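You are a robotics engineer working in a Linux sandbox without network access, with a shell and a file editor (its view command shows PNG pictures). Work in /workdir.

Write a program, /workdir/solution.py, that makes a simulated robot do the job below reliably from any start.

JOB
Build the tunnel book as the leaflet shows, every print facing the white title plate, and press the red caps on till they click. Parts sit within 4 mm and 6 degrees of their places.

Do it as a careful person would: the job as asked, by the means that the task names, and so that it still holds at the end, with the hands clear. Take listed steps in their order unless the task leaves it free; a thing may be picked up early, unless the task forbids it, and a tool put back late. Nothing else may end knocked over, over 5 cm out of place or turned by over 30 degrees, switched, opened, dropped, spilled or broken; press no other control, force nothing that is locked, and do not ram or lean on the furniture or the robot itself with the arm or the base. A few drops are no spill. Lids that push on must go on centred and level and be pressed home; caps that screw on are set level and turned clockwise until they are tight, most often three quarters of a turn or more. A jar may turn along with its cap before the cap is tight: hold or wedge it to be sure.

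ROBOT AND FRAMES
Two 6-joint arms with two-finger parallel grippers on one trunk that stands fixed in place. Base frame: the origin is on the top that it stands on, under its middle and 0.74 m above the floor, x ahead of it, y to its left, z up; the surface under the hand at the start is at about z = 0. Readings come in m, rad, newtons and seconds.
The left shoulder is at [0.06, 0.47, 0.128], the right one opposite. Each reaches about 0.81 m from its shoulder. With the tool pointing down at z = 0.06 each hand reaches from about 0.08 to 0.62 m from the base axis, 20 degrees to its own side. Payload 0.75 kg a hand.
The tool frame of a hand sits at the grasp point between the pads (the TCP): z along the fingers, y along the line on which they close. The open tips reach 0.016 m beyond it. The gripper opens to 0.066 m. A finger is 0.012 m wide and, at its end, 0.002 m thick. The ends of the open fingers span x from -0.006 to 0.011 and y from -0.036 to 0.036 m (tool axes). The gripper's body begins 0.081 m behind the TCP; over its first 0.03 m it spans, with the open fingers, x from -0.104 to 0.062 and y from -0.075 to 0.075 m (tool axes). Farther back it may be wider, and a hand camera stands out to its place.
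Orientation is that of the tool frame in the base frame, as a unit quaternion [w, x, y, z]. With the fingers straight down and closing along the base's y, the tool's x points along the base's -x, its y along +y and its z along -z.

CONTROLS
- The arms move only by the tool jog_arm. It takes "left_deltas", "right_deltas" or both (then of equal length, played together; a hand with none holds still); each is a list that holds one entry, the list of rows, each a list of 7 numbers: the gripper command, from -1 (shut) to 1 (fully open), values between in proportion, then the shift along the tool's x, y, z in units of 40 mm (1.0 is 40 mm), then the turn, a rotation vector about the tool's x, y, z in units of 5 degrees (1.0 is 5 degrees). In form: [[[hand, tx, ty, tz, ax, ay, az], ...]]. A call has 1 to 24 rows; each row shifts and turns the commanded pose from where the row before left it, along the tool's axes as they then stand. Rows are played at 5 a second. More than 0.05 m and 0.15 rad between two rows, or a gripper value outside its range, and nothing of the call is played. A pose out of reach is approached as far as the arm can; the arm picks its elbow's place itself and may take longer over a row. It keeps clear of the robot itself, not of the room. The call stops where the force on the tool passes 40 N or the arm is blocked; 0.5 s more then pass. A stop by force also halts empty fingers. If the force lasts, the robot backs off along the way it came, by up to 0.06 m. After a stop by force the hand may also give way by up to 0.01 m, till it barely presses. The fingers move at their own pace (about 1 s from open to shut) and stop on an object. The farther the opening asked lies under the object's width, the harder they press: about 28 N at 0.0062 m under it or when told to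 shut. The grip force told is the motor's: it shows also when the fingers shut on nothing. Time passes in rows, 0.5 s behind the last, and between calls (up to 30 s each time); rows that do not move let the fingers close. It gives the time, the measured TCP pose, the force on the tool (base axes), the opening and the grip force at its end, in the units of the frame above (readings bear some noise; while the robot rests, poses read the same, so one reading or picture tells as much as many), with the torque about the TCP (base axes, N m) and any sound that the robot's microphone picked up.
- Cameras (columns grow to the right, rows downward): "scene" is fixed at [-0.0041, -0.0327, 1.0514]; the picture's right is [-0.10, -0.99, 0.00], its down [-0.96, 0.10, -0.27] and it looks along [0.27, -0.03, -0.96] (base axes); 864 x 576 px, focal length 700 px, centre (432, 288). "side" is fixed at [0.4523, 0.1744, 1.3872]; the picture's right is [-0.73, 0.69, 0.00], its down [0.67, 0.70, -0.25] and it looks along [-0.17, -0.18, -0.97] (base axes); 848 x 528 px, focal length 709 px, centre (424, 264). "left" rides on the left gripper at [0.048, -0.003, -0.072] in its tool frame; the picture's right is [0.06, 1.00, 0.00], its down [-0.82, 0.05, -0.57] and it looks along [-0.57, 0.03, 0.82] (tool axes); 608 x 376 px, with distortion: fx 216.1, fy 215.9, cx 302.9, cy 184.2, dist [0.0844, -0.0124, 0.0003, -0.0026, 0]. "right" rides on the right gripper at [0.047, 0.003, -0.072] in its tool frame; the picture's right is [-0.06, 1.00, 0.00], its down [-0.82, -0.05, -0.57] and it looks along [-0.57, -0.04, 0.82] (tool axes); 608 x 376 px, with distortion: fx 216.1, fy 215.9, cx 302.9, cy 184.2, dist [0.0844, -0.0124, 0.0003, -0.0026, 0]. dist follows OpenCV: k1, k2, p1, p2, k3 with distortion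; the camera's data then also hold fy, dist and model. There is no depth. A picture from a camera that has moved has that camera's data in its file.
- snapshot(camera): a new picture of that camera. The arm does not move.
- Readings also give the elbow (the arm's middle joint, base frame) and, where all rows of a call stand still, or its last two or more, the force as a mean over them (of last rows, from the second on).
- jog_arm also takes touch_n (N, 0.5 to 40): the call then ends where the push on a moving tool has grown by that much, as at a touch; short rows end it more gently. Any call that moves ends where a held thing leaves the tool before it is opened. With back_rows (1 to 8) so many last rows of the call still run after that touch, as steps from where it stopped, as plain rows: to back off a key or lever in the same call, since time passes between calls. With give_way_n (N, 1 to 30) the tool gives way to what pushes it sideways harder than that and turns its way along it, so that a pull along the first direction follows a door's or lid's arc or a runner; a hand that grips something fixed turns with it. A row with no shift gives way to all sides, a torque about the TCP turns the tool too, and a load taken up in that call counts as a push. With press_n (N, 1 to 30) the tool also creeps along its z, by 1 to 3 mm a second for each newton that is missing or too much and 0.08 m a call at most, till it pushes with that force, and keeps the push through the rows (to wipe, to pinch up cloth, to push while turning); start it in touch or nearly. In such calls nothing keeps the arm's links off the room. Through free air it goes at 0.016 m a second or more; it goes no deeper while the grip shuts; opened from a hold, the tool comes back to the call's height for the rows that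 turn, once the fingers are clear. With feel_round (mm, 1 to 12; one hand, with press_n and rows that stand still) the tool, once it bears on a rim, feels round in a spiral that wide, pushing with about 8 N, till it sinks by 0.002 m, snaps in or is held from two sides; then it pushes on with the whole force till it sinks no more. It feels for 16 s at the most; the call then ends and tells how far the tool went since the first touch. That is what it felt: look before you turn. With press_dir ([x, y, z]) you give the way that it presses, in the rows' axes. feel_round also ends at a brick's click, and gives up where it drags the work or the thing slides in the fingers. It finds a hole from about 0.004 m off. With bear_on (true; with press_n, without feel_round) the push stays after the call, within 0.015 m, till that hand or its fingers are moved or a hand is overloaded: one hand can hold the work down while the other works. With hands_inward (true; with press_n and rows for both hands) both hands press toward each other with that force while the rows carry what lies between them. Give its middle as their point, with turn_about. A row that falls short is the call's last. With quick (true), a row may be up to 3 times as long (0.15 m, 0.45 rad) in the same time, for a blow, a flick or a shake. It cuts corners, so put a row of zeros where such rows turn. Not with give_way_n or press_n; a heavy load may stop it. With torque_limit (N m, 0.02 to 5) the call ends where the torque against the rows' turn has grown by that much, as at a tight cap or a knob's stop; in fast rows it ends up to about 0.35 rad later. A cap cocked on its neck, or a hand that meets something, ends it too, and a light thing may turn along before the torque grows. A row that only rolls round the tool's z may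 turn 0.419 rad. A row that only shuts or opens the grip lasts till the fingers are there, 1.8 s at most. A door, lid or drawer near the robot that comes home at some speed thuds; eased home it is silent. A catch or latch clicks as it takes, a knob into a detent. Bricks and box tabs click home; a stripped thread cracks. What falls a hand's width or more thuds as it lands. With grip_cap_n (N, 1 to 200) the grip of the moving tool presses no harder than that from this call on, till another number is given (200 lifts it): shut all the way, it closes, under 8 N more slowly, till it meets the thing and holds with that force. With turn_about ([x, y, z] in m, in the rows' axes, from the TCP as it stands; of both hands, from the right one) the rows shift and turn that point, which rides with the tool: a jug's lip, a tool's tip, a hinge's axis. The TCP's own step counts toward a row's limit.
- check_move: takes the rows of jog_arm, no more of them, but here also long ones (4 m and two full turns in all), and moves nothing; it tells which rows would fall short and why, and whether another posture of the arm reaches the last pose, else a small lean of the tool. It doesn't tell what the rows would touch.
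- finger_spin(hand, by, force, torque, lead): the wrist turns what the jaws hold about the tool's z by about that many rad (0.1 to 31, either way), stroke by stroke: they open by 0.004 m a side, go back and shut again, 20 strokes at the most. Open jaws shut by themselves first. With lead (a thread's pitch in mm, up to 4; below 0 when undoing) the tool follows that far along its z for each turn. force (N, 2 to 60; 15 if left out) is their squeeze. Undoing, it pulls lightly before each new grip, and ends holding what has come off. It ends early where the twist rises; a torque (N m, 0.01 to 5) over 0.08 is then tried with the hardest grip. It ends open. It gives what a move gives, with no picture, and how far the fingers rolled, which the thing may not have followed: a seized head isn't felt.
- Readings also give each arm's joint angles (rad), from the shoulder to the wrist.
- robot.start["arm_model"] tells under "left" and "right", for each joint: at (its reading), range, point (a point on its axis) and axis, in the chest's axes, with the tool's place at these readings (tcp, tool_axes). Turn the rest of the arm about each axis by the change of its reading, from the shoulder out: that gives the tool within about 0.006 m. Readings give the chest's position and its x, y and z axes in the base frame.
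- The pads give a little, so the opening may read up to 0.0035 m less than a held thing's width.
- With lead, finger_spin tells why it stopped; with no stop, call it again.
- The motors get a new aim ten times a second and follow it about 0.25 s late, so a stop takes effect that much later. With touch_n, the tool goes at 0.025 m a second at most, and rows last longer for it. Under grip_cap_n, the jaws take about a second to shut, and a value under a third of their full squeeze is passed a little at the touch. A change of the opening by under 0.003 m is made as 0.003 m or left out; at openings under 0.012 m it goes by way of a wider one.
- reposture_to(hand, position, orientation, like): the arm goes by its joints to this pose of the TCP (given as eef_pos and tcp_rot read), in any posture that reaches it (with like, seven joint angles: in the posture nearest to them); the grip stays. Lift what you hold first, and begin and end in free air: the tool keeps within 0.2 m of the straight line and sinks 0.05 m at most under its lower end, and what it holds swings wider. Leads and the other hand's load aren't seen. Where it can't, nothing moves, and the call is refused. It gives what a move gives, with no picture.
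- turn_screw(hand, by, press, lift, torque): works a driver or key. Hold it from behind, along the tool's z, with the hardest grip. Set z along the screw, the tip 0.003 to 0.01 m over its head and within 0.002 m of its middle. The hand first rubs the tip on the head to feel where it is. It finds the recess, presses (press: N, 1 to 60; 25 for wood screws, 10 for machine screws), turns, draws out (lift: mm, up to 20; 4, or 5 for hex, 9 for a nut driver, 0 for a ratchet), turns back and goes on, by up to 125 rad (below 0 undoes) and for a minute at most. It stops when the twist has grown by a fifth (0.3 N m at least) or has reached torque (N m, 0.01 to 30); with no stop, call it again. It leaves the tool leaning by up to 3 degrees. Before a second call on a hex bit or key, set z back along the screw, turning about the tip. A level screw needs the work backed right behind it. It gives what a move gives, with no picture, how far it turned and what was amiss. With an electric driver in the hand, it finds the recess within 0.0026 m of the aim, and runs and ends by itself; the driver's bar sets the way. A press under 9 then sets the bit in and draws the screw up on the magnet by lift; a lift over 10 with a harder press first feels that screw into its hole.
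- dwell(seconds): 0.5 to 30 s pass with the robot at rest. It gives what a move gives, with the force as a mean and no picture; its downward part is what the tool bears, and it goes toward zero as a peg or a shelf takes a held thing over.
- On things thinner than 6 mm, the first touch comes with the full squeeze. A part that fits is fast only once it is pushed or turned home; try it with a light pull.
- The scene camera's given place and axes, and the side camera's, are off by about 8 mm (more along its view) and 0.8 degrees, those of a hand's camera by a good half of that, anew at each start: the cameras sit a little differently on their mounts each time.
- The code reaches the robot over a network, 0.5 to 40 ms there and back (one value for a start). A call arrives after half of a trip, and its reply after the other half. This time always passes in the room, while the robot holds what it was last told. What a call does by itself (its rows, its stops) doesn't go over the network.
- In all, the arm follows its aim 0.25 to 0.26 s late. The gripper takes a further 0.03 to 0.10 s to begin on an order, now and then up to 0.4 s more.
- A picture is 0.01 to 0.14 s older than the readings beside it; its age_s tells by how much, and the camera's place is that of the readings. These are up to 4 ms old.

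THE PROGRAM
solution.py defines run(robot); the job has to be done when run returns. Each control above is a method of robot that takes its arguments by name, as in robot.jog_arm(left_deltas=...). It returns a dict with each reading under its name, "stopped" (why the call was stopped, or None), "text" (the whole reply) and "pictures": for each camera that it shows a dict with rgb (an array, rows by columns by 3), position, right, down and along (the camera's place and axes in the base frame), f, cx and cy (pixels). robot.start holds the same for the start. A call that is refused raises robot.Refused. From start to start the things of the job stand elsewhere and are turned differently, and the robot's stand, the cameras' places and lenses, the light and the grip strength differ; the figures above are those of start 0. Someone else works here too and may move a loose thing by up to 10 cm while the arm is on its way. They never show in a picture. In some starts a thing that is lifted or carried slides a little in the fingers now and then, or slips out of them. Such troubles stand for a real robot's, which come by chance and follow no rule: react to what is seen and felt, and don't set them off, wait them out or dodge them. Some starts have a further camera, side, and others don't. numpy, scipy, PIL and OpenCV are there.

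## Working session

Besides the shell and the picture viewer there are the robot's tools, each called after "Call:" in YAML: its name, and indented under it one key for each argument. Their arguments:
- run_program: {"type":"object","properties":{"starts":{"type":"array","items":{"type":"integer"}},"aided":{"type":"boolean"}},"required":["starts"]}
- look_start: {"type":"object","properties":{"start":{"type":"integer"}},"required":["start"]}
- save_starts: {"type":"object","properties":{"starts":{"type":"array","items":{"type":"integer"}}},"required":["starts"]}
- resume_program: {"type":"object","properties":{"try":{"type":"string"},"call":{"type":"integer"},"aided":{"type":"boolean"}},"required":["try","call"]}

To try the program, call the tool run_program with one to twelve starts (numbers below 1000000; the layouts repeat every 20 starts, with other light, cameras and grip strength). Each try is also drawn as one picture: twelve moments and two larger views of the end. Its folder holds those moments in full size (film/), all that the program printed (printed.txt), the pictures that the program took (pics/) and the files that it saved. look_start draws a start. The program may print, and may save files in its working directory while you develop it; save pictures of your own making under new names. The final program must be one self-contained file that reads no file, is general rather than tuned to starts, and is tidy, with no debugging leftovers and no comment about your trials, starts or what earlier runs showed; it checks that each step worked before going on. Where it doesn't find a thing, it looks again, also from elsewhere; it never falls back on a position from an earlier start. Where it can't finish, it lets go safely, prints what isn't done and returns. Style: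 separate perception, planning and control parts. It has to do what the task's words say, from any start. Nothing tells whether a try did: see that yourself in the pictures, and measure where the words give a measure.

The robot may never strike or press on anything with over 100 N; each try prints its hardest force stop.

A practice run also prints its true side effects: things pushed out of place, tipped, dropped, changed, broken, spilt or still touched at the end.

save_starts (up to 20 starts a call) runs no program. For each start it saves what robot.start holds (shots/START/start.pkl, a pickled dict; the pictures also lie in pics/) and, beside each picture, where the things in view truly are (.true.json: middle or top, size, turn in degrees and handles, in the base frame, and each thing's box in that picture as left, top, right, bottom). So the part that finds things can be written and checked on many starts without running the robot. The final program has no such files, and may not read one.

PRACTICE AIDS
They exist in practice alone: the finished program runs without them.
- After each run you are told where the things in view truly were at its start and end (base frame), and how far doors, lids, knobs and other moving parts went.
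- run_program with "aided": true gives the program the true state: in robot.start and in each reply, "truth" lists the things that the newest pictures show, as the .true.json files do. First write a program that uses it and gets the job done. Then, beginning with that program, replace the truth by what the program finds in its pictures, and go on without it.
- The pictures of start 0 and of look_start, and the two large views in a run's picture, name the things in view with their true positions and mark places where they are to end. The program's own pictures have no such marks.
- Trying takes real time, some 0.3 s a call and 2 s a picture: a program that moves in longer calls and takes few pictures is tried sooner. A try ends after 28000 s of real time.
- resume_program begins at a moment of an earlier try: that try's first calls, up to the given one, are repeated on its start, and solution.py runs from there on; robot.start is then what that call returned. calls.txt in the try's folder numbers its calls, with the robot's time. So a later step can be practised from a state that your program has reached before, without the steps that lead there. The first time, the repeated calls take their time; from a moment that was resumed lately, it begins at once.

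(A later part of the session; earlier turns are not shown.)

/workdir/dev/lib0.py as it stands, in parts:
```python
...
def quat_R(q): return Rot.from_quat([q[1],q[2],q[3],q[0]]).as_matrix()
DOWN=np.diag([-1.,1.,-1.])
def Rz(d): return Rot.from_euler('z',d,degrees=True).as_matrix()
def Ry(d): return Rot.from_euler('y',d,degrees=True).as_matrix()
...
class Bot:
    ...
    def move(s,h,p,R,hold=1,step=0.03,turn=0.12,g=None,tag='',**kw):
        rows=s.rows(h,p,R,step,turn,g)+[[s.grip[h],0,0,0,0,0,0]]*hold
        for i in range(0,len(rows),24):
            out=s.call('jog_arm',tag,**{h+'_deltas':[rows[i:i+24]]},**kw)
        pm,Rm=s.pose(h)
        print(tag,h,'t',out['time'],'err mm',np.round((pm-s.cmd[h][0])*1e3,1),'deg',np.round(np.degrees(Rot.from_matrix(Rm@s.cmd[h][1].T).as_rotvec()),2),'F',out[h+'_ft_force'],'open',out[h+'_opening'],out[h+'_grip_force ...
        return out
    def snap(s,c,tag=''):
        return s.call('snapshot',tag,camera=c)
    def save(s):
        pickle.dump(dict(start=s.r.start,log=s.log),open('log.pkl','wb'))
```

```bash
cd /workdir; ls runs/003_start0 runs/003_start0/pics; head -c 2500 runs/003_start0/printed.txt; cat runs/003_start0/calls.txt | head; python3 -c "
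import pickle
L=pickle.load(open('runs/003_start0/log.pkl','rb'))
for e in L['log'][:6]: print(e['name'], round(e['dt'],2), e['out']['text'] if e['name']=='jog_arm' else {k:v for k,v in e['out'].items() if k not in('pictures','truth')})
print(L['log'][4]['kw'])
" | tail -42
```

```text
runs/003_start0:
calls.txt
film
film.png
log.pkl
pics
printed.txt
solution.py

runs/003_start0/pics:
000_left.json
000_left.png
000_right.json
000_right.png
000_scene.json
000_scene.png
000_side.json
000_side.png
003_left.json
003_left.png
004_scene.json
004_scene.png
006_right.json
006_right.png
008_right.json
008_right.png
011_right.json
011_right.png
013_right.json
013_right.png
015_right.json
015_right.png
018_right.json
018_right.png
020_right.json
020_right.png
023_right.json
023_right.png
025_right.json
025_right.png
028_right.json
028_right.png
030_right.json
030_right.png
032_right.json
032_right.png
035_right.json
035_right.png
036_scene.json
036_scene.png
['Refused', 'start']
 left t 2.5 err mm [ 2.2 -2.6 -1.5] deg [ 0.11  0.23 -0.11] F [7.6, -7.8, 6.2] open 0.0659 0.0 stop None []
time: 2.5
left_eef_pos: [0.2522, 0.2974, 0.2785]
left_tcp_rot: [-0.002, 0.001, 1.0, 0.001]
left_ft_force: [7.6, -7.8, 6.2]
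left_torque: [-0.17, -0.32, 0.02]
left_opening: 0.0659
left_grip_force: 0.0
left_joint angles: [0.73, -0.319, 0.0, 1.733, 0.002, 1.73, 0.728]
left_elbow: [0.0321, 0.4951, 0.432]
right_eef_pos: [0.3917, -0.285, 0.2358]
right_tcp_rot: [-0.005, -0.001, 1.0, -0.004]
right_ft_force: [-0.9, -1.2, -1.0]
right_torque: [0.12, -0.06, -0.01]
right_opening: 0.0659
right_grip_force: 0.1
right_joint angles: [0.51, 0.077, 0.0, 1.45, 0.0, 1.627, 0.508]
right_elbow: [0.132, -0.43, 0.4231]
left joints allow a turn about the tool's z of: [3.665, -2.269]
chest position: [-0.0001, -0.0001, 0.128]
chest axes: [[1.0, 0.0, 0.0], [0.0, 1.0, 0.0], [0.0, 0.0, 1.0]]
 left t 3.4 err mm [ 1.2 -1.8 -1.2] deg [-0.11  0.23 -0.11] F [6.8, -7.6, 5.0] open 0.0659 0.0 stop None []
taken ['stopped', 'text', 'taken', 'truth', 'pictures']
 right t 5.9 err mm [  4.7 -39.6   3.7] deg [-0.46 -0.23  0.23] F [-7.3, -10.0, -2.8] open 0.0659 0.1 stop None []
 right t 7.5 err mm [  4.2 -39.4 -15.4] deg [-2.06  0.92  0.34] F [14.4, 20.3, 2.5] open 0.0659 0.0 stop None []
 right t 8.6 err mm [  4.9 -40.1 -13.7] deg [-1.95  0.8   0.11] F [12.7, 18.4, -1.2] open 0.0659 0.1 stop None []
 right t 12.2 err mm [  3.4 -39.4 -13.3] deg [-2.03  0.57 -0.16] F [1.0, 1.7, -3.6] open 0.0659 0.1 stop None []
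 right t 13.3 err mm [  5.  -40.6   4.1] deg [-0.73 -0.24  0.16] F [-9.0, -16.9, -1.9] open 0.0659 0.0 stop None []
 right t 15.4 err mm [  4.1 -35.3 -17.7] deg [-2.2   0.82  0.43] F [0.3, 0.8, -8.0] open 0.0659 0.0 stop None []
 right t 17.6 err mm [  5.3 -36.1  -5.1] deg [-1.15  0.8   0.34] F [10.6, 11.4, 3.5] open 0.0659 0.1 stop None []
 right t 21.1 err mm [  4.5 -37.2  -2.9] deg [-0.81  0.65 -0.16] F [10.2, 9.8, 3.4] open 0.0659 0.0 stop None []
 right t 24.6 err mm [  7.1 -36.8  -0.8] deg [0.   0.46 0.46] F [9.4, 5.0, 0.4] open 0.0659 0.0 stop None []
 right t 26.3 err mm [  4.3 -38.3   9.8] deg [ 0.46 -0.46  0.23] F [1.6, 1.5, 6.2] open 0.0659 0.0 stop None []
 right t 28.2 err mm [  5.5 -39.    1.1] deg [-0.8   0.   -0.23] F [7.2, 8.5, -1.0] open 0.0659 0.1 stop None []
 right t 31.0 err mm [  1.1 -40.1   3.9] deg [-0.23 -0.46 -0.23] F [-10.4, -12.1, -10.8] open 0.0659 0.0 stop None []
 right t 33.5 err mm [  3.2 -40.8   7.2] deg [ 0.33 -0.41 -0.34] F [0.0, 11 2.5 s jog_arm
2 3.4 s jog_arm
3 3.4 s snapshot
4 3.4 s snapshot
5 5.9 s jog_arm
6 5.9 s snapshot
7 7.5 s jog_arm
8 7.5 s snapshot
9 8.6 s jog_arm
10 8.7 s snapshot
left_torque: [0.06, -0.08, 0.02]
left_opening: 0.0659
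left_grip_force: 0.0
left_joint angles: [0.73, -0.323, 0.0, 1.737, 0.003, 1.73, 0.728]
left_elbow: [0.0308, 0.496, 0.4309]
right_eef_pos: [0.3917, -0.285, 0.2358]
right_tcp_rot: [-0.005, -0.001, 1.0, -0.004]
right_ft_force: [-0.9, -0.3, -1.5]
right_mean force: [-1.08, -1.14, -1.45]
right_torque: [0.12, -0.07, 0.02]
right_opening: 0.0659
right_grip_force: 0.0
right_joint angles: [0.51, 0.077, 0.0, 1.45, 0.0, 1.627, 0.508]
right_elbow: [0.132, -0.43, 0.4231]
left joints allow a turn about the tool's z of: [3.665, -2.269]
chest position: [-0.0001, -0.0001, 0.128]
chest axes: [[1.0, 0.0, 0.0], [0.0, 1.0, 0.0], [0.0, 0.0, 1.0]]
snapshot 0.77 {'stopped': None, 'text': 'taken', 'taken': ''}
snapshot 0.71 {'stopped': None, 'text': 'taken', 'taken': ''}
jog_arm 1.85 time: 5.9
left_eef_pos: [0.2511, 0.2983, 0.2788]
left_tcp_rot: [-0.002, 0.001, 1.0, -0.001]
left_ft_force: [7.6, -7.6, 6.4]
left_torque: [0.01, -0.09, 0.03]
left_opening: 0.0659
left_grip_force: 0.1
left_joint angles: [0.73, -0.323, 0.0, 1.737, 0.003, 1.73, 0.728]
left_elbow: [0.0308, 0.496, 0.4309]
right_eef_pos: [0.3647, -0.0396, 0.2237]
right_tcp_rot: [0.002, -0.002, 1.0, -0.004]
right_ft_force: [-7.3, -10.0, -2.8]
right_torque: [0.34, -0.14, 0.08]
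right_opening: 0.0659
right_grip_force: 0.1
right_joint angles: [0.956, 0.824, 0.0, 0.279, -0.005, 2.042, 0.949]
right_elbow: [0.21, -0.2572, 0.2879]
right hand out of reach, approached as far as the arm can: row 9 (row 9: the arm is stretched; short by 0.01 m and 0.0 rad)
right joints allow a turn about the tool's z of: [2.094, -4.014]
chest position: [-0.0001, -0.0001, 0.128]
chest axes: [[1.0, 0.0, 0.0], [0.0, 1.0, 0.0], [0.0, 0.0, 1.0]]
snapshot 0.49 {'stopped': None, 'text': 'taken', 'taken': ''}
{'right_deltas': [[[1.0, 0.07694809106681273, 0.7123822141225057, 0.03600534381296657, -0.006875413329163014, -0.01145902221527169, 0.0022918044430543377], [1.0, 0.07712674226687584, 0.7123450987485441, 0.036355720543347486, -0.006875413329163014, -0.01145902221527169, 0.0022918044430543377], [1.0, 0.07730573629146058, 0.7123077374472111, 0.0367058961104369, -0.006875413329163014, -0.01145902221527169, 0.0022918044430543377], [1.0, 0.07748507288998117, 0.7122701302708115, 0.03705587002400052, -0.006875413329163014, -0.01145902221527169, 0.0022918044430543377], [1.0, 0.07766475181137229, 0.7122322772719941, 0.03740564179408634, -0.006875413329163014, -0.01145902221527169, 0.0022918044430543377], [1.0, 0.07784477280408932, 0.7121941785037518, 0.0377552109310254, -0.006875413329163014, -0.01145902221527169, 0.0022918044430543377], [1.0, 0.0780251356161088, 0.7121558340194215, 0.03810457694543235, -0.006875413329163014, -0.01145902221527169, 0.0022918044430543377], [1.0, 0.0782058399949287, 0.7121172438726844, 0.03845373934820626, -0.006875413329163014, -0.01145902221527169, 0.0022918044430543377], [1.0, 0.0783868856875688, 0.7120784081175653, 0.03880269765053122, -0.006875413329163014, -0.01145902221527169, 0.0022918044430543377], [1.0, 0.07856827244057113, 0.7120393268084333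, 0.039151451363877064, -0.006875413329163014, -0.01145902221527169, 0.0022918044430543377], [1.0, 0, 0, 0, 0, 0, 0]]]}
```

```bash
cd /workdir; cat > dev/mont.py <<'EOF'
import sys, cv2, numpy as np
def mont(ims, cols, out, scale=1.0, labels=None):
    h=max(i.shape[0] for i in ims); w=max(i.shape[1] for i in ims)
    T=[]
    for k,i in enumerate(ims):
        t=np.zeros((h,w,3),np.uint8); t[:i.shape[0],:i.shape[1]]=i
        if scale!=1: t=cv2.resize(t,None,fx=scale,fy=scale,interpolation=cv2.INTER_CUBIC if scale>1 else cv2.INTER_AREA)
        if labels: cv2.putText(t,str(labels[k]),(5,18),0,0.55,(0,255,255),1,cv2.LINE_AA)
        T.append(t)
    while len(T)%cols: T.append(np.zeros_like(T[0]))
    cv2.imwrite(out,np.vstack([np.hstack(T[r:r+cols]) for r in range(0,len(T),cols)]))
if __name__=='__main__':
    cols=int(sys.argv[1]); sc=float(sys.argv[2]); fs=sys.argv[3:]
    mont([cv2.imread(f) for f in fs],cols,'/workdir/v/a.png',sc,[f.split('/')[-1] for f in fs])
EOF
python3 dev/mont.py 3 1 $(ls runs/003_start0/pics/*right.png | tail -n +2 | head -12)
```

```text
(no output)
```

View /workdir/v/a.png

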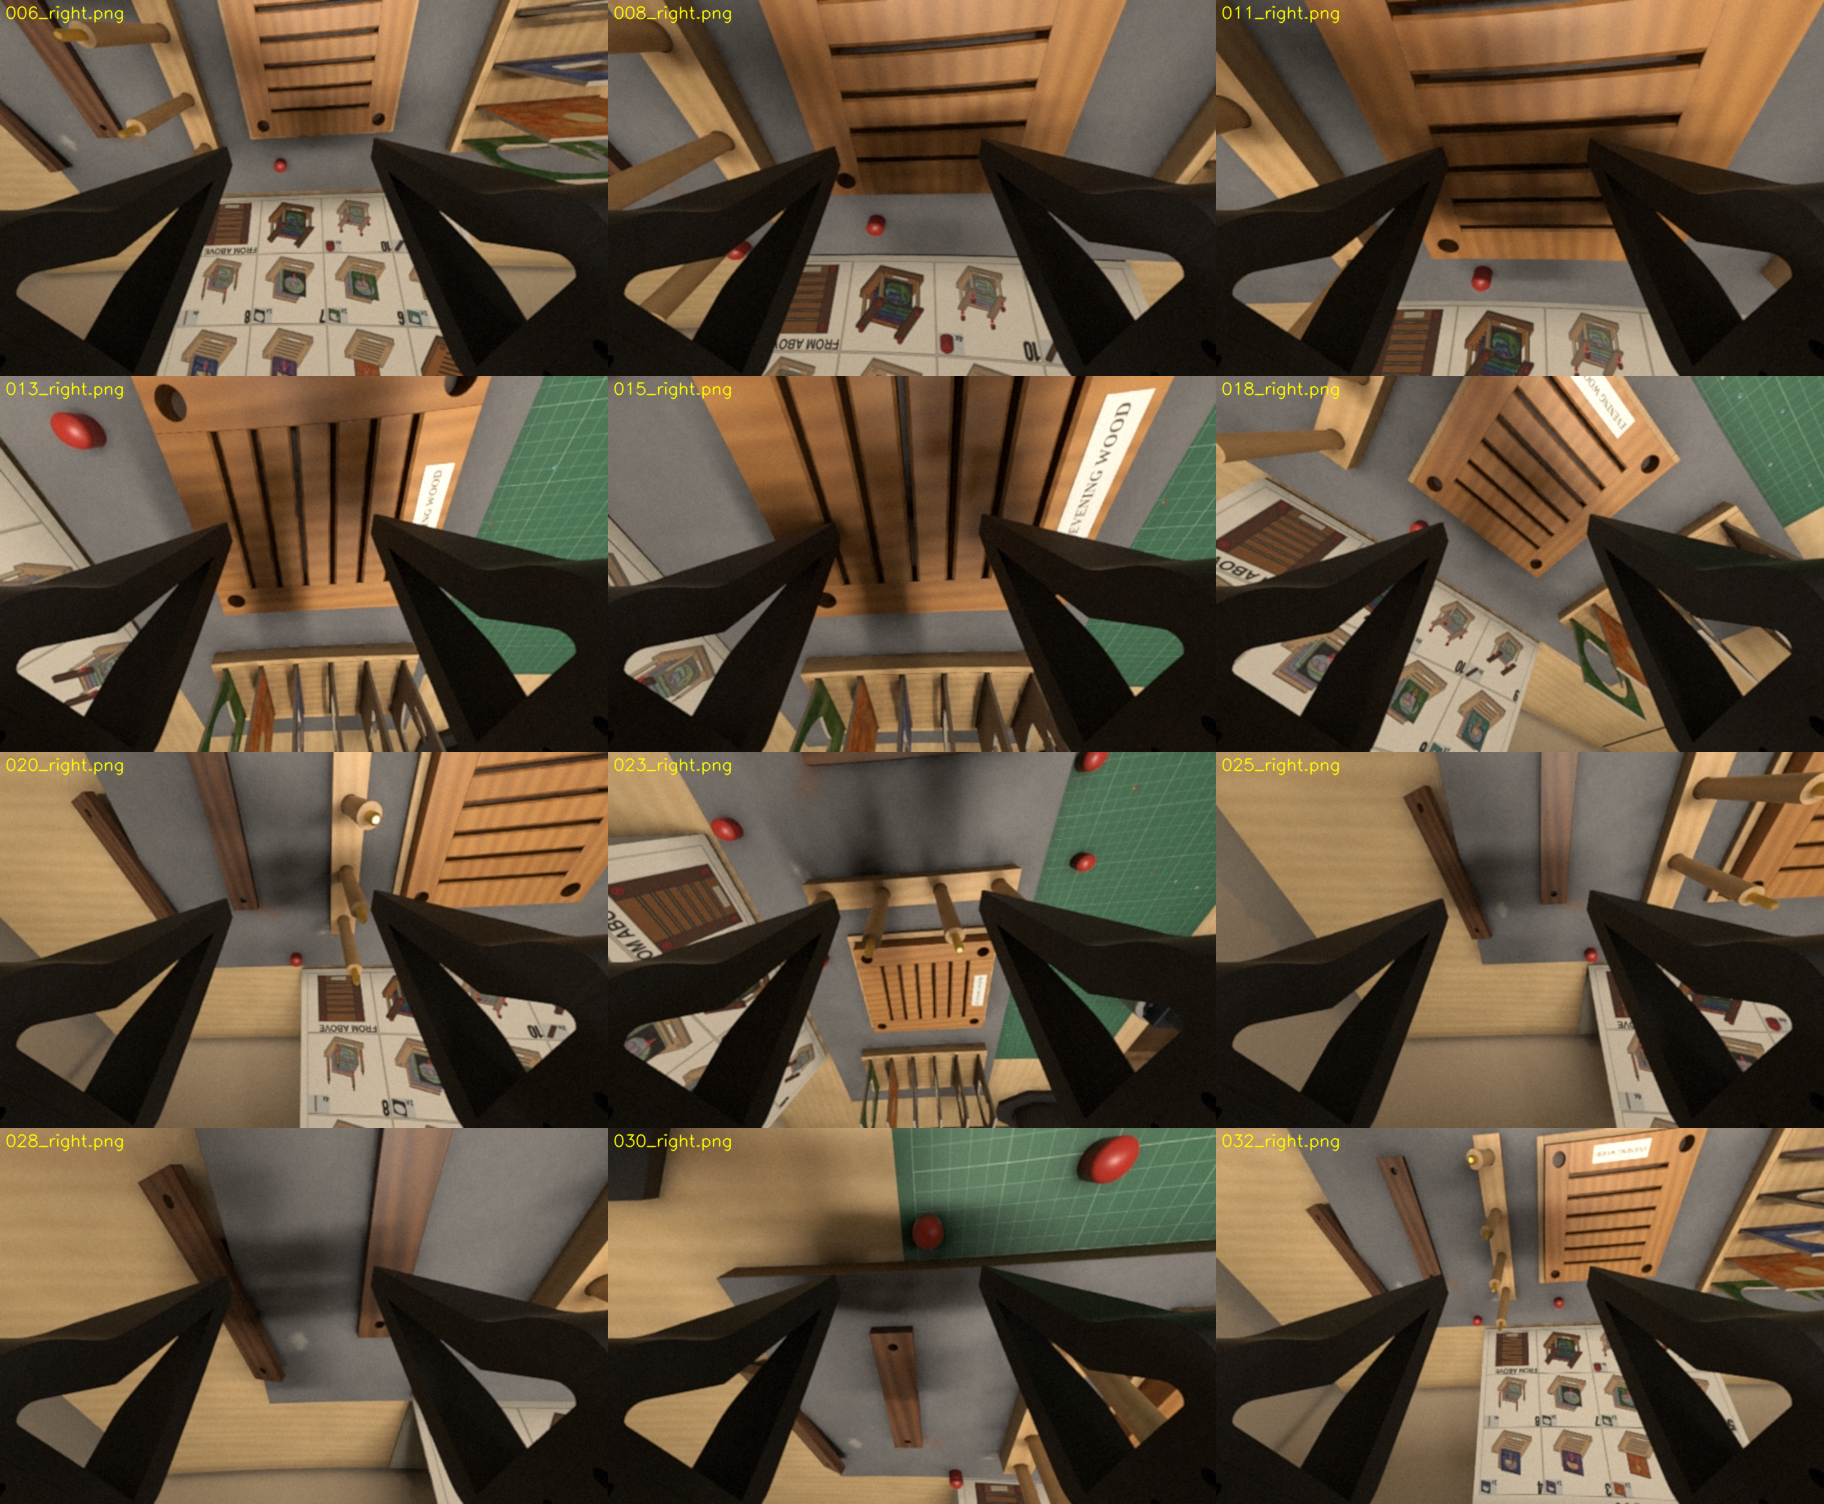

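```bash
cd /workdir; cat > dev/cam.py <<'EOF'
import numpy as np, cv2, pickle, json, glob
from scipy.spatial.transform import Rotation as Rot
class Cam:
    def __init__(s,p):
        s.p=np.array(p['position'],float)
        R=np.array([p['right'],p['down'],p['along']],float).T
        u,_,vt=np.linalg.svd(R); s.R=u@vt
        s.fx=p['f']; s.fy=p.get('fy',p['f']); s.cx=p['cx']; s.cy=p['cy']
        s.d=np.array(p.get('dist',np.zeros(5)),float); s.rgb=p.get('rgb')
    def project(s,P):
        q=(np.asarray(P,float)-s.p)@s.R
        x=q[...,0]/q[...,2]; y=q[...,1]/q[...,2]
        k1,k2,p1,p2,k3=s.d; r2=x*x+y*y; g=1+r2*(k1+r2*(k2+r2*k3))
        return np.stack([s.fx*(x*g+2*p1*x*y+p2*(r2+2*x*x))+s.cx, s.fy*(y*g+p1*(r2+2*y*y)+2*p2*x*y)+s.cy],-1)
    def ray(s,uv):
        uv=np.asarray(uv,float); K=np.array([[s.fx,0,s.cx],[0,s.fy,s.cy],[0,0,1]])
        n=cv2.undistortPointsIter(uv.reshape(-1,1,2),K,s.d,None,None,(3,50,1e-9)).reshape(uv.shape)
        return np.concatenate([n,np.ones(n.shape[:-1]+(1,))],-1)@s.R.T
    def onz(s,uv,z):
        r=s.ray(uv); return s.p+r*((z-s.p[2])/r[...,2])[...,None]
    def rect(s,x0,x1,y0,y1,z,res):
        X,Y=np.meshgrid(np.arange(x1,x0,-res),np.arange(y1,y0,-res),indexing='ij')
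        uv=s.project(np.stack([X,Y,np.full_like(X,z)],-1)).astype(np.float32)
        return cv2.remap(s.rgb,uv[...,0],uv[...,1],cv2.INTER_CUBIC)
def start(i): return pickle.load(open(f'/workdir/shots/{i}/start.pkl','rb'))
def truth(i):
    T={}
    for f in glob.glob(f'/workdir/shots/{i}/pics/*.true.json'):
        for t in json.load(open(f))['things']: T[(t['name'],tuple(t['centre']))]=t
    return list(T.values())
def origin(i):
    P=np.array([t['centre'] for t in truth(i) if t['name']=='pillar']).mean(0)
    return np.array([P[0],P[1]+0.18,0])
EOF
python3 -c "
import sys; sys.path.insert(0,'dev')
from cam import *
L=pickle.load(open('runs/003_start0/log.pkl','rb'))
pics=[e['out']['pictures'] for e in L['log'] if e['name']=='snapshot']
c=Cam(pics[1]['scene'])
im=c.rect(0.15,0.56,-0.5,0.42,0.018,0.0005)[:,:,::-1].copy()
for x in np.arange(0.15,0.56,0.05):
    r=int(round((0.56-x)/0.0005)); cv2.line(im,(0,r),(20,r),(0,255,255)); cv2.putText(im,'%.2f'%x,(22,r+4),0,0.4,(0,255,255))
for y in np.arange(-0.5,0.42,0.05):
    r=int(round((0.42-y)/0.0005)); cv2.line(im,(r,0),(r,20),(0,255,255)); cv2.putText(im,'%.2f'%y,(r-15,32),0,0.4,(0,255,255))
cv2.imwrite('v/a.png',im)
"
```

```text
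(no output)
```

View /workdir/v/a.png

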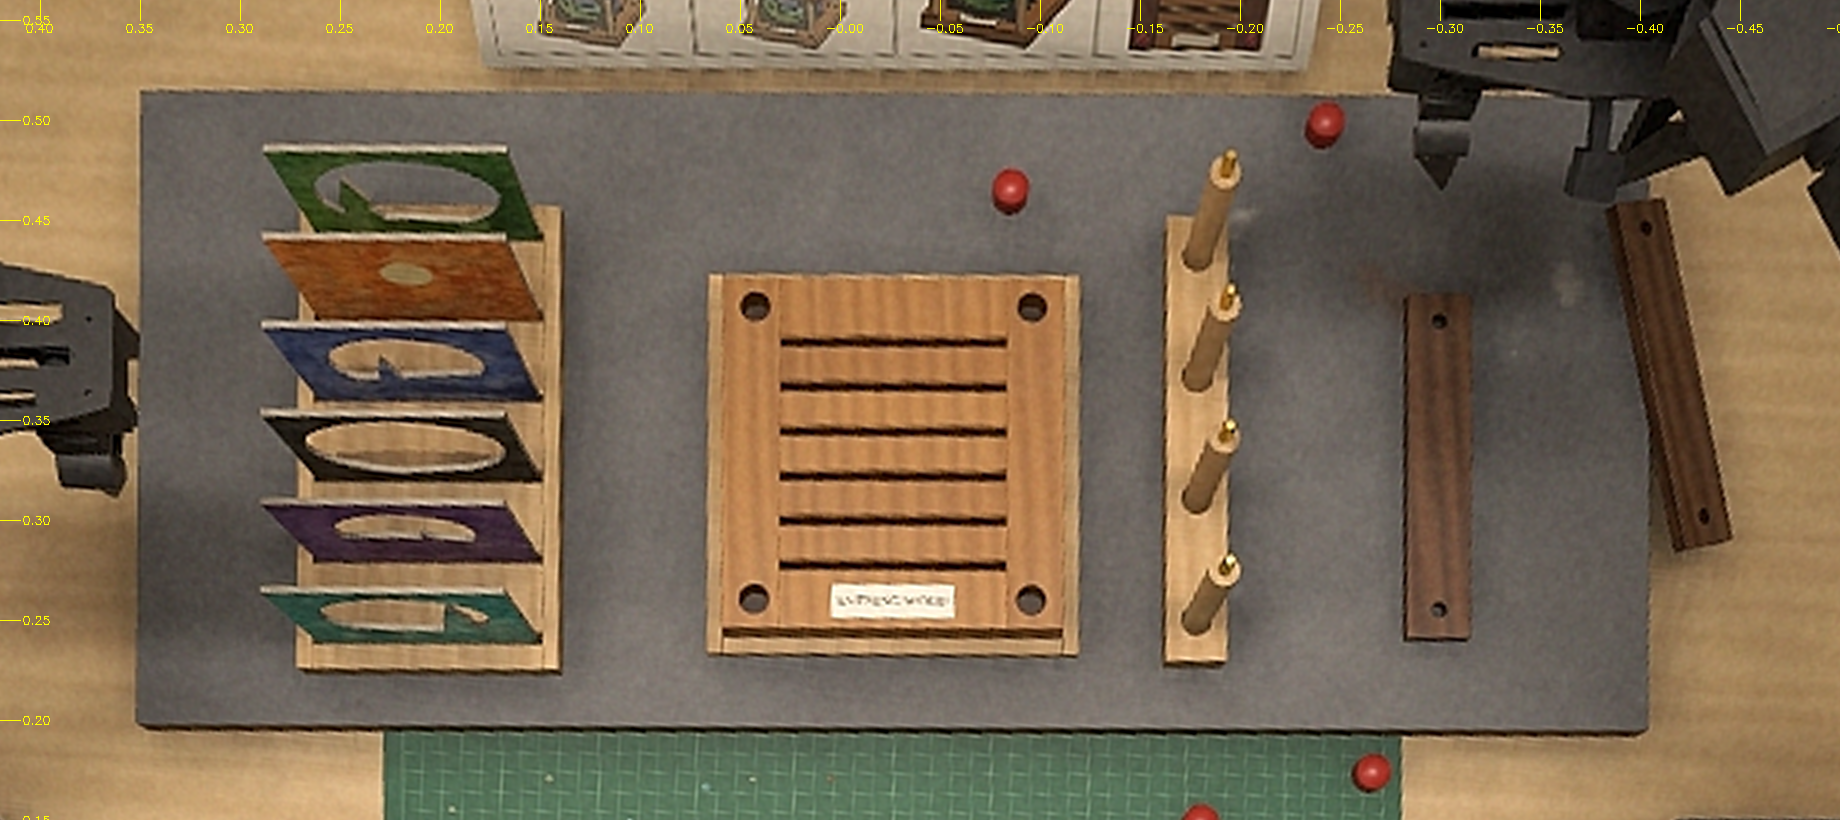

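```bash
cd /workdir; cat > dev/kin.py <<'EOF'
import numpy as np
from scipy.spatial.transform import Rotation as Rot
def rotv(v):
    v=np.asarray(v,float); a=np.linalg.norm(v)
    if a<1e-12: return np.eye(3)
    k=v/a; K=np.array([[0,-k[2],k[1]],[k[2],0,-k[0]],[-k[1],k[0],0]])
    return np.eye(3)+np.sin(a)*K+(1-np.cos(a))*K@K
def logR(R): return Rot.from_matrix(R).as_rotvec()
IDX=[0,1,3,4,5,6]
class Kin:
    def __init__(s,start,h):
        m=start['arm_model'][h]; c=np.array(start['chest position'])
        s.q0=np.array(m['at'])[IDX]; s.rng=np.array(m['range'])[IDX]
        s.pt=np.array(m['point'])[IDX]+c; s.ax=np.array(m['axis'])[IDX]; s.ax/=np.linalg.norm(s.ax,axis=1)[:,None]
        s.tcp=np.array(m['tcp'])+c; u,_,vt=np.linalg.svd(np.array(m['tool_axes']).T); s.R=u@vt
    def fk(s,q,full=False):
        R=np.eye(3); t=np.zeros(3); P=[];A=[]
        for i in range(6):
            P.append(R@s.pt[i]+t); A.append(R@s.ax[i])
            Ri=rotv(s.ax[i]*(q[i]-s.q0[i])); t=t+R@(s.pt[i]-Ri@s.pt[i]); R=R@Ri
        p=R@s.tcp+t
        if full: return p,R@s.R,np.array(P),np.array(A)
        return p,R@s.R
    def jac(s,q):
        p,R,P,A=s.fk(q,True); return p,R,np.vstack([np.cross(A,p-P).T,A.T])
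    def ik(s,p,R,q):
        q=np.array(q,float)
        for it in range(60):
            pc,Rc,J=s.jac(q); e=np.r_[p-pc,logR(R@Rc.T)]
            if np.linalg.norm(e)<1e-6: break
            d=J.T@np.linalg.solve(J@J.T+1e-5*np.eye(6),e); q+=d*min(1,0.3/np.abs(d).max())
        return q,np.linalg.norm(e)
EOF
python3 -c "
import sys; sys.path.insert(0,'dev')
from cam import *; from kin import *; from lib0 import *
np.set_printoptions(precision=4,suppress=True,linewidth=200)
L=pickle.load(open('runs/003_start0/log.pkl','rb'))
K={h:Kin(L['start'],h) for h in ['left','right']}
for e in L['log']:
    if e['name']=='jog_arm':
        o=e['out']; q=np.array(o['right_joint angles'])[IDX]; p,R=K['right'].fk(q)
        print((p-o['right_eef_pos'])*1e3, np.degrees(logR(R@quat_R(o['right_tcp_rot']).T)), q)
# reach with tilt
def tilted(az,t):
    # tool leans by t towards azimuth az, camera on the upper side
    return Rz(az)@Ry(-t)@np.diag([1.,-1,-1])
for h,az,pts in [('left',-90,[(0.39,-0.08),(0.28,-0.08),(0.39,0.02),(0.23,-0.03),(0.23,0.02),(0.445,0.15),(0.195,0.25)]),('right',90,[(0.407,0.088),(0.263,0.088),(0.213,0.088),(0.407,-0.048),(0.213,-0.098),(0.335,0.088)])]:
  for t in [20,35,45]:
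    for x,y in pts:
      q0=np.array([0.9,0.2,1.2,0,1.4,2.5 if h=='left' else 2.5])
      q,e=K[h].ik(np.array([x,y,0.16]),tilted(az,t),q0)
      print(h,t,x,y,np.degrees(q).round(0),round(e,4))
"
```

```text
[-0.3926  0.2463  0.1698] [ 0.1086  0.0082 -0.049 ] [0.51  0.077 1.45  0.    1.627 0.508]
[-0.3926  0.2463  0.1698] [ 0.1086  0.0082 -0.049 ] [0.51  0.077 1.45  0.    1.627 0.508]
[ 0.349   0.0891 -0.0077] [ 0.1449  0.092  -0.007 ] [ 0.956  0.824  0.279 -0.005  2.042  0.949]
[0.3747 0.1771 0.0635] [ 0.0748 -0.0497 -0.0873] [ 0.958  0.684  0.949 -0.007  1.546  0.953]
[-0.499  -0.3335 -0.1926] [-0.1736  0.0365 -0.0201] [ 1.005  0.634  1.168 -0.007  1.379  1.004]
[-0.2013  0.0713  0.4397] [0.1031 0.0342 0.0563] [ 0.993  0.625  1.045 -0.01   1.506 -0.576]
[ 0.3503 -0.4054 -0.3219] [ 0.0518 -0.1115 -0.1125] [ 1.019  0.73   0.969 -0.012  1.45  -0.552]
[ 0.1115 -0.1435 -0.4264] [ 0.017  -0.0048  0.0213] [ 0.995  0.667  0.721 -0.009  1.794  0.199]
[-0.4455  0.1858  0.388 ] [ 0.1602  0.0032 -0.0362] [ 0.73   0.094  1.564 -0.003  1.506  0.724]
[-0.2436 -0.2727 -0.0017] [-0.0152  0.0727 -0.0236] [ 0.728  0.094  1.625 -0.003  1.442 -0.84 ]
[-0.2269 -0.0122 -0.2332] [-0.0935  0.1157  0.105 ] [ 0.433 -0.129  1.815  0.003  1.466  0.422]
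[-0.3398 -0.0496 -0.4889] [-0.0055 -0.0563  0.1003] [ 0.372 -0.068  2.133  0.005  1.066  0.363]
[-0.5509 -0.2512  0.1495] [ 0.0211  0.0881 -0.0057] [ 0.96  -0.248  2.391 -0.007  1.011  0.967]
[-0.2778 -0.3318 -0.3339] [-0.0427 -0.0083  0.0555] [ 0.944  0.197  1.129 -0.009  1.815  0.944]
[-0.5533  0.5129 -0.3527] [-0.049   0.0562  0.0712] [ 1.196  0.363  1.213 -1.023  1.246  1.389]
left 20 0.39 -0.08 [ 56.  62.   4.  11.  97. 149.] 0.0212
left 20 0.28 -0.08 [ 65.  38.  49.   8.  75. 155.] 0.0
left 20 0.39 0.02 [ 49.  31.  61.  14.  74. 137.] 0.0
left 20 0.23 -0.03 [ 68.  22.  75.   8.  64. 156.] 0.0
left 20 0.23 0.02 [ 66.  13.  89.   9.  60. 153.] 0.0
left 20 0.445 0.15 [ 33.  21.  77.  18.  72. 119.] 0.0
left 20 0.195 0.25 [ 48. -28. 132.  15.  61. 133.] 0.0
left 35 0.39 -0.08 [ 53.  43.  45.  22.  65. 138.] 0.0
left 35 0.28 -0.08 [ 63.  27.  71.  19.  51. 145.] 0.0
left 35 0.39 0.02 [ 45.  24.  77.  29.  56. 124.] 0.0
left 35 0.23 -0.03 [ 66.  14.  91.  20.  44. 146.] 0.0
left 35 0.23 0.02 [ 63.   6. 102.  23.  42. 140.] 0.0
left 35 0.445 0.15 [ 28.  17.  87.  35.  62. 105.] 0.0
left 35 0.195 0.25 [ 38. -33. 140.  34.  55. 112.] 0.0
left 45 0.39 -0.08 [ 51.  37.  59.  35.  52. 127.] 0.0
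left 45 0.28 -0.08 [ 62.  24.  82.  33.  38. 132.] 0.0
left 45 0.39 0.02 [ 43.  21.  85.  44.  48. 110.] 0.0
left 45 0.23 -0.03 [ 65.  11. 100.  36.  31. 130.] 0.0
left 45 0.23 0.02 [ 61.   4. 110.  41.  31. 122.] 0.0
left 45 0.445 0.15 [25. 16. 93. 48. 59. 93.] 0.0
left 45 0.195 0.25 [ 30. -35. 146.  49.  54.  96.] 0.0
right 20 0.407 0.088 [ 55.  63.   3.  11.  97. 148.] 0.0367
right 20 0.263 0.088 [ 67.  38.  49.   8.  75. 157.] 0.0
right 20 0.213 0.088 [ 73.  33.  57.   6.  71. 162.] 0.0
right 20 0.407 -0.048 [ 46.  29.  64.  15.  73. 133.] 0.0
right 20 0.213 -0.098 [ 63.  -2. 107.  11.  57. 149.] 0.0
right 20 0.335 0.088 [ 61.  52.  22.  10.  88. 152.] 0.0
right 35 0.407 0.088 [ 52.  49.  32.  22.  71. 140.] 0.0
right 35 0.263 0.088 [ 65.  27.  71.  18.  51. 148.] 0.0
right 35 0.213 0.088 [ 71.  24.  77.  15.  47. 154.] 0.0
right 35 0.407 -0.048 [ 42.  22.  79.  31.  58. 120.] 0.0
right 35 0.213 -0.098 [ 59.  -7. 119.  27.  41. 133.] 0.0
right 35 0.335 0.088 [ 58.  35.  57.  21.  58. 142.] 0.0
right 45 0.407 0.088 [ 50.  41.  51.  34.  55. 129.] 0.0
right 45 0.263 0.088 [ 64.  23.  82.  31.  37. 135.] 0.0
right 45 0.213 0.088 [ 70.  20.  88.  27.  32. 142.] 0.0
right 45 0.407 -0.048 [ 39.  20.  87.  45.  51. 106.] 0.0
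right 45 0.213 -0.098 [ 56. -10. 126.  46.  33. 113.] 0.0
right 45 0.335 0.088 [ 57.  31.  70.  34.  45. 130.] 0.0
```

```bash
cd /workdir; cat dev/lib0.py > solution.py; cat >> solution.py <<'EOF'
def tilted(az,t): return Rz(az)@Ry(-t)@np.diag([1.,-1,-1])
def run(robot):
    b=Bot(robot)
    P=np.array([t['centre'] for t in robot.start['truth'] if t['name']=='pillar']) if 0 else None
    T=robot.start['truth']; T=T['things'] if isinstance(T,dict) else T
    card=[t for t in T if t['name'].startswith('black')][0]['centre']
    O=np.array([card[0]+0.01,card[1]-0.23,0])
    rng=np.random.default_rng(int(abs(robot.start['left_eef_pos'][0])*1e4))
    park={'left':[0.25,0.33,0.25],'right':[0.25,-0.36,0.25]}
    try:
        for h in ('left','right'): b.move(h,park[h],DOWN)
        b.snap('scene'); b.snap('side')
        for h,sg in (('left',1),('right',-1)):
            az=-90*sg
            b.move(h,[park[h][0],park[h][1]*0.7,0.22],Rz(az+180)@DOWN if 0 else tilted(az*2,0)@np.eye(3))
            b.move(h,[park[h][0],park[h][1]*0.6,0.22],tilted(az*1.5,15))
            for i in range(16):
                p=O+[rng.uniform(-0.07,0.07),sg*rng.uniform(-0.03,0.14),rng.uniform(0.175,0.23)]
                b.move(h,p,Ry(rng.uniform(-8,8))@tilted(az+rng.uniform(-20,20),rng.uniform(28,45)),hold=2,tag='cal'); b.snap(h)
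            p0=O+[0.02,0,0.18]; R=tilted(az,35)
            b.move(h,p0,R,hold=2); b.snap(h)
            for ax in range(3):
                for k in [1,2,3,4,5,6,7,8,7,6,5,4,3,2,1,0]:
                    p=p0.copy(); p[ax]+=0.0015*k
                    b.move(h,p,R,hold=1,tag='step')
                    if k in (4,8,0): b.snap(h)
            for i in range(10):
                p=O+[rng.uniform(-0.06,0.03),sg*rng.uniform(0.03,0.10),rng.uniform(0.17,0.19)]
                b.move(h,p,tilted(-sg*rng.uniform(90,250),rng.uniform(0,3)),hold=2,tag='cal'); b.snap(h)
            b.move(h,O+[0,sg*0.03,0.18],tilted(az,0),hold=2); b.snap(h)
            for z,y in ((0.10,0.03),(0.075,0.045),(0.075,0.0)):
                b.move(h,O+[0,sg*y,z],tilted(az,0),hold=2,tag='cal'); b.snap(h)
            b.move(h,O+[0,sg*0.03,0.19],tilted(az,0))
            for g in (0.5,0.0,-0.5,-0.8,-1,1):
                b.move(h,O+[0,sg*0.03,0.19],tilted(az,0),g=g,hold=4,tag='grip'); b.snap(h)
            b.move(h,park[h],DOWN)
    finally:
        b.save()
EOF
```

```text
(no output)
```

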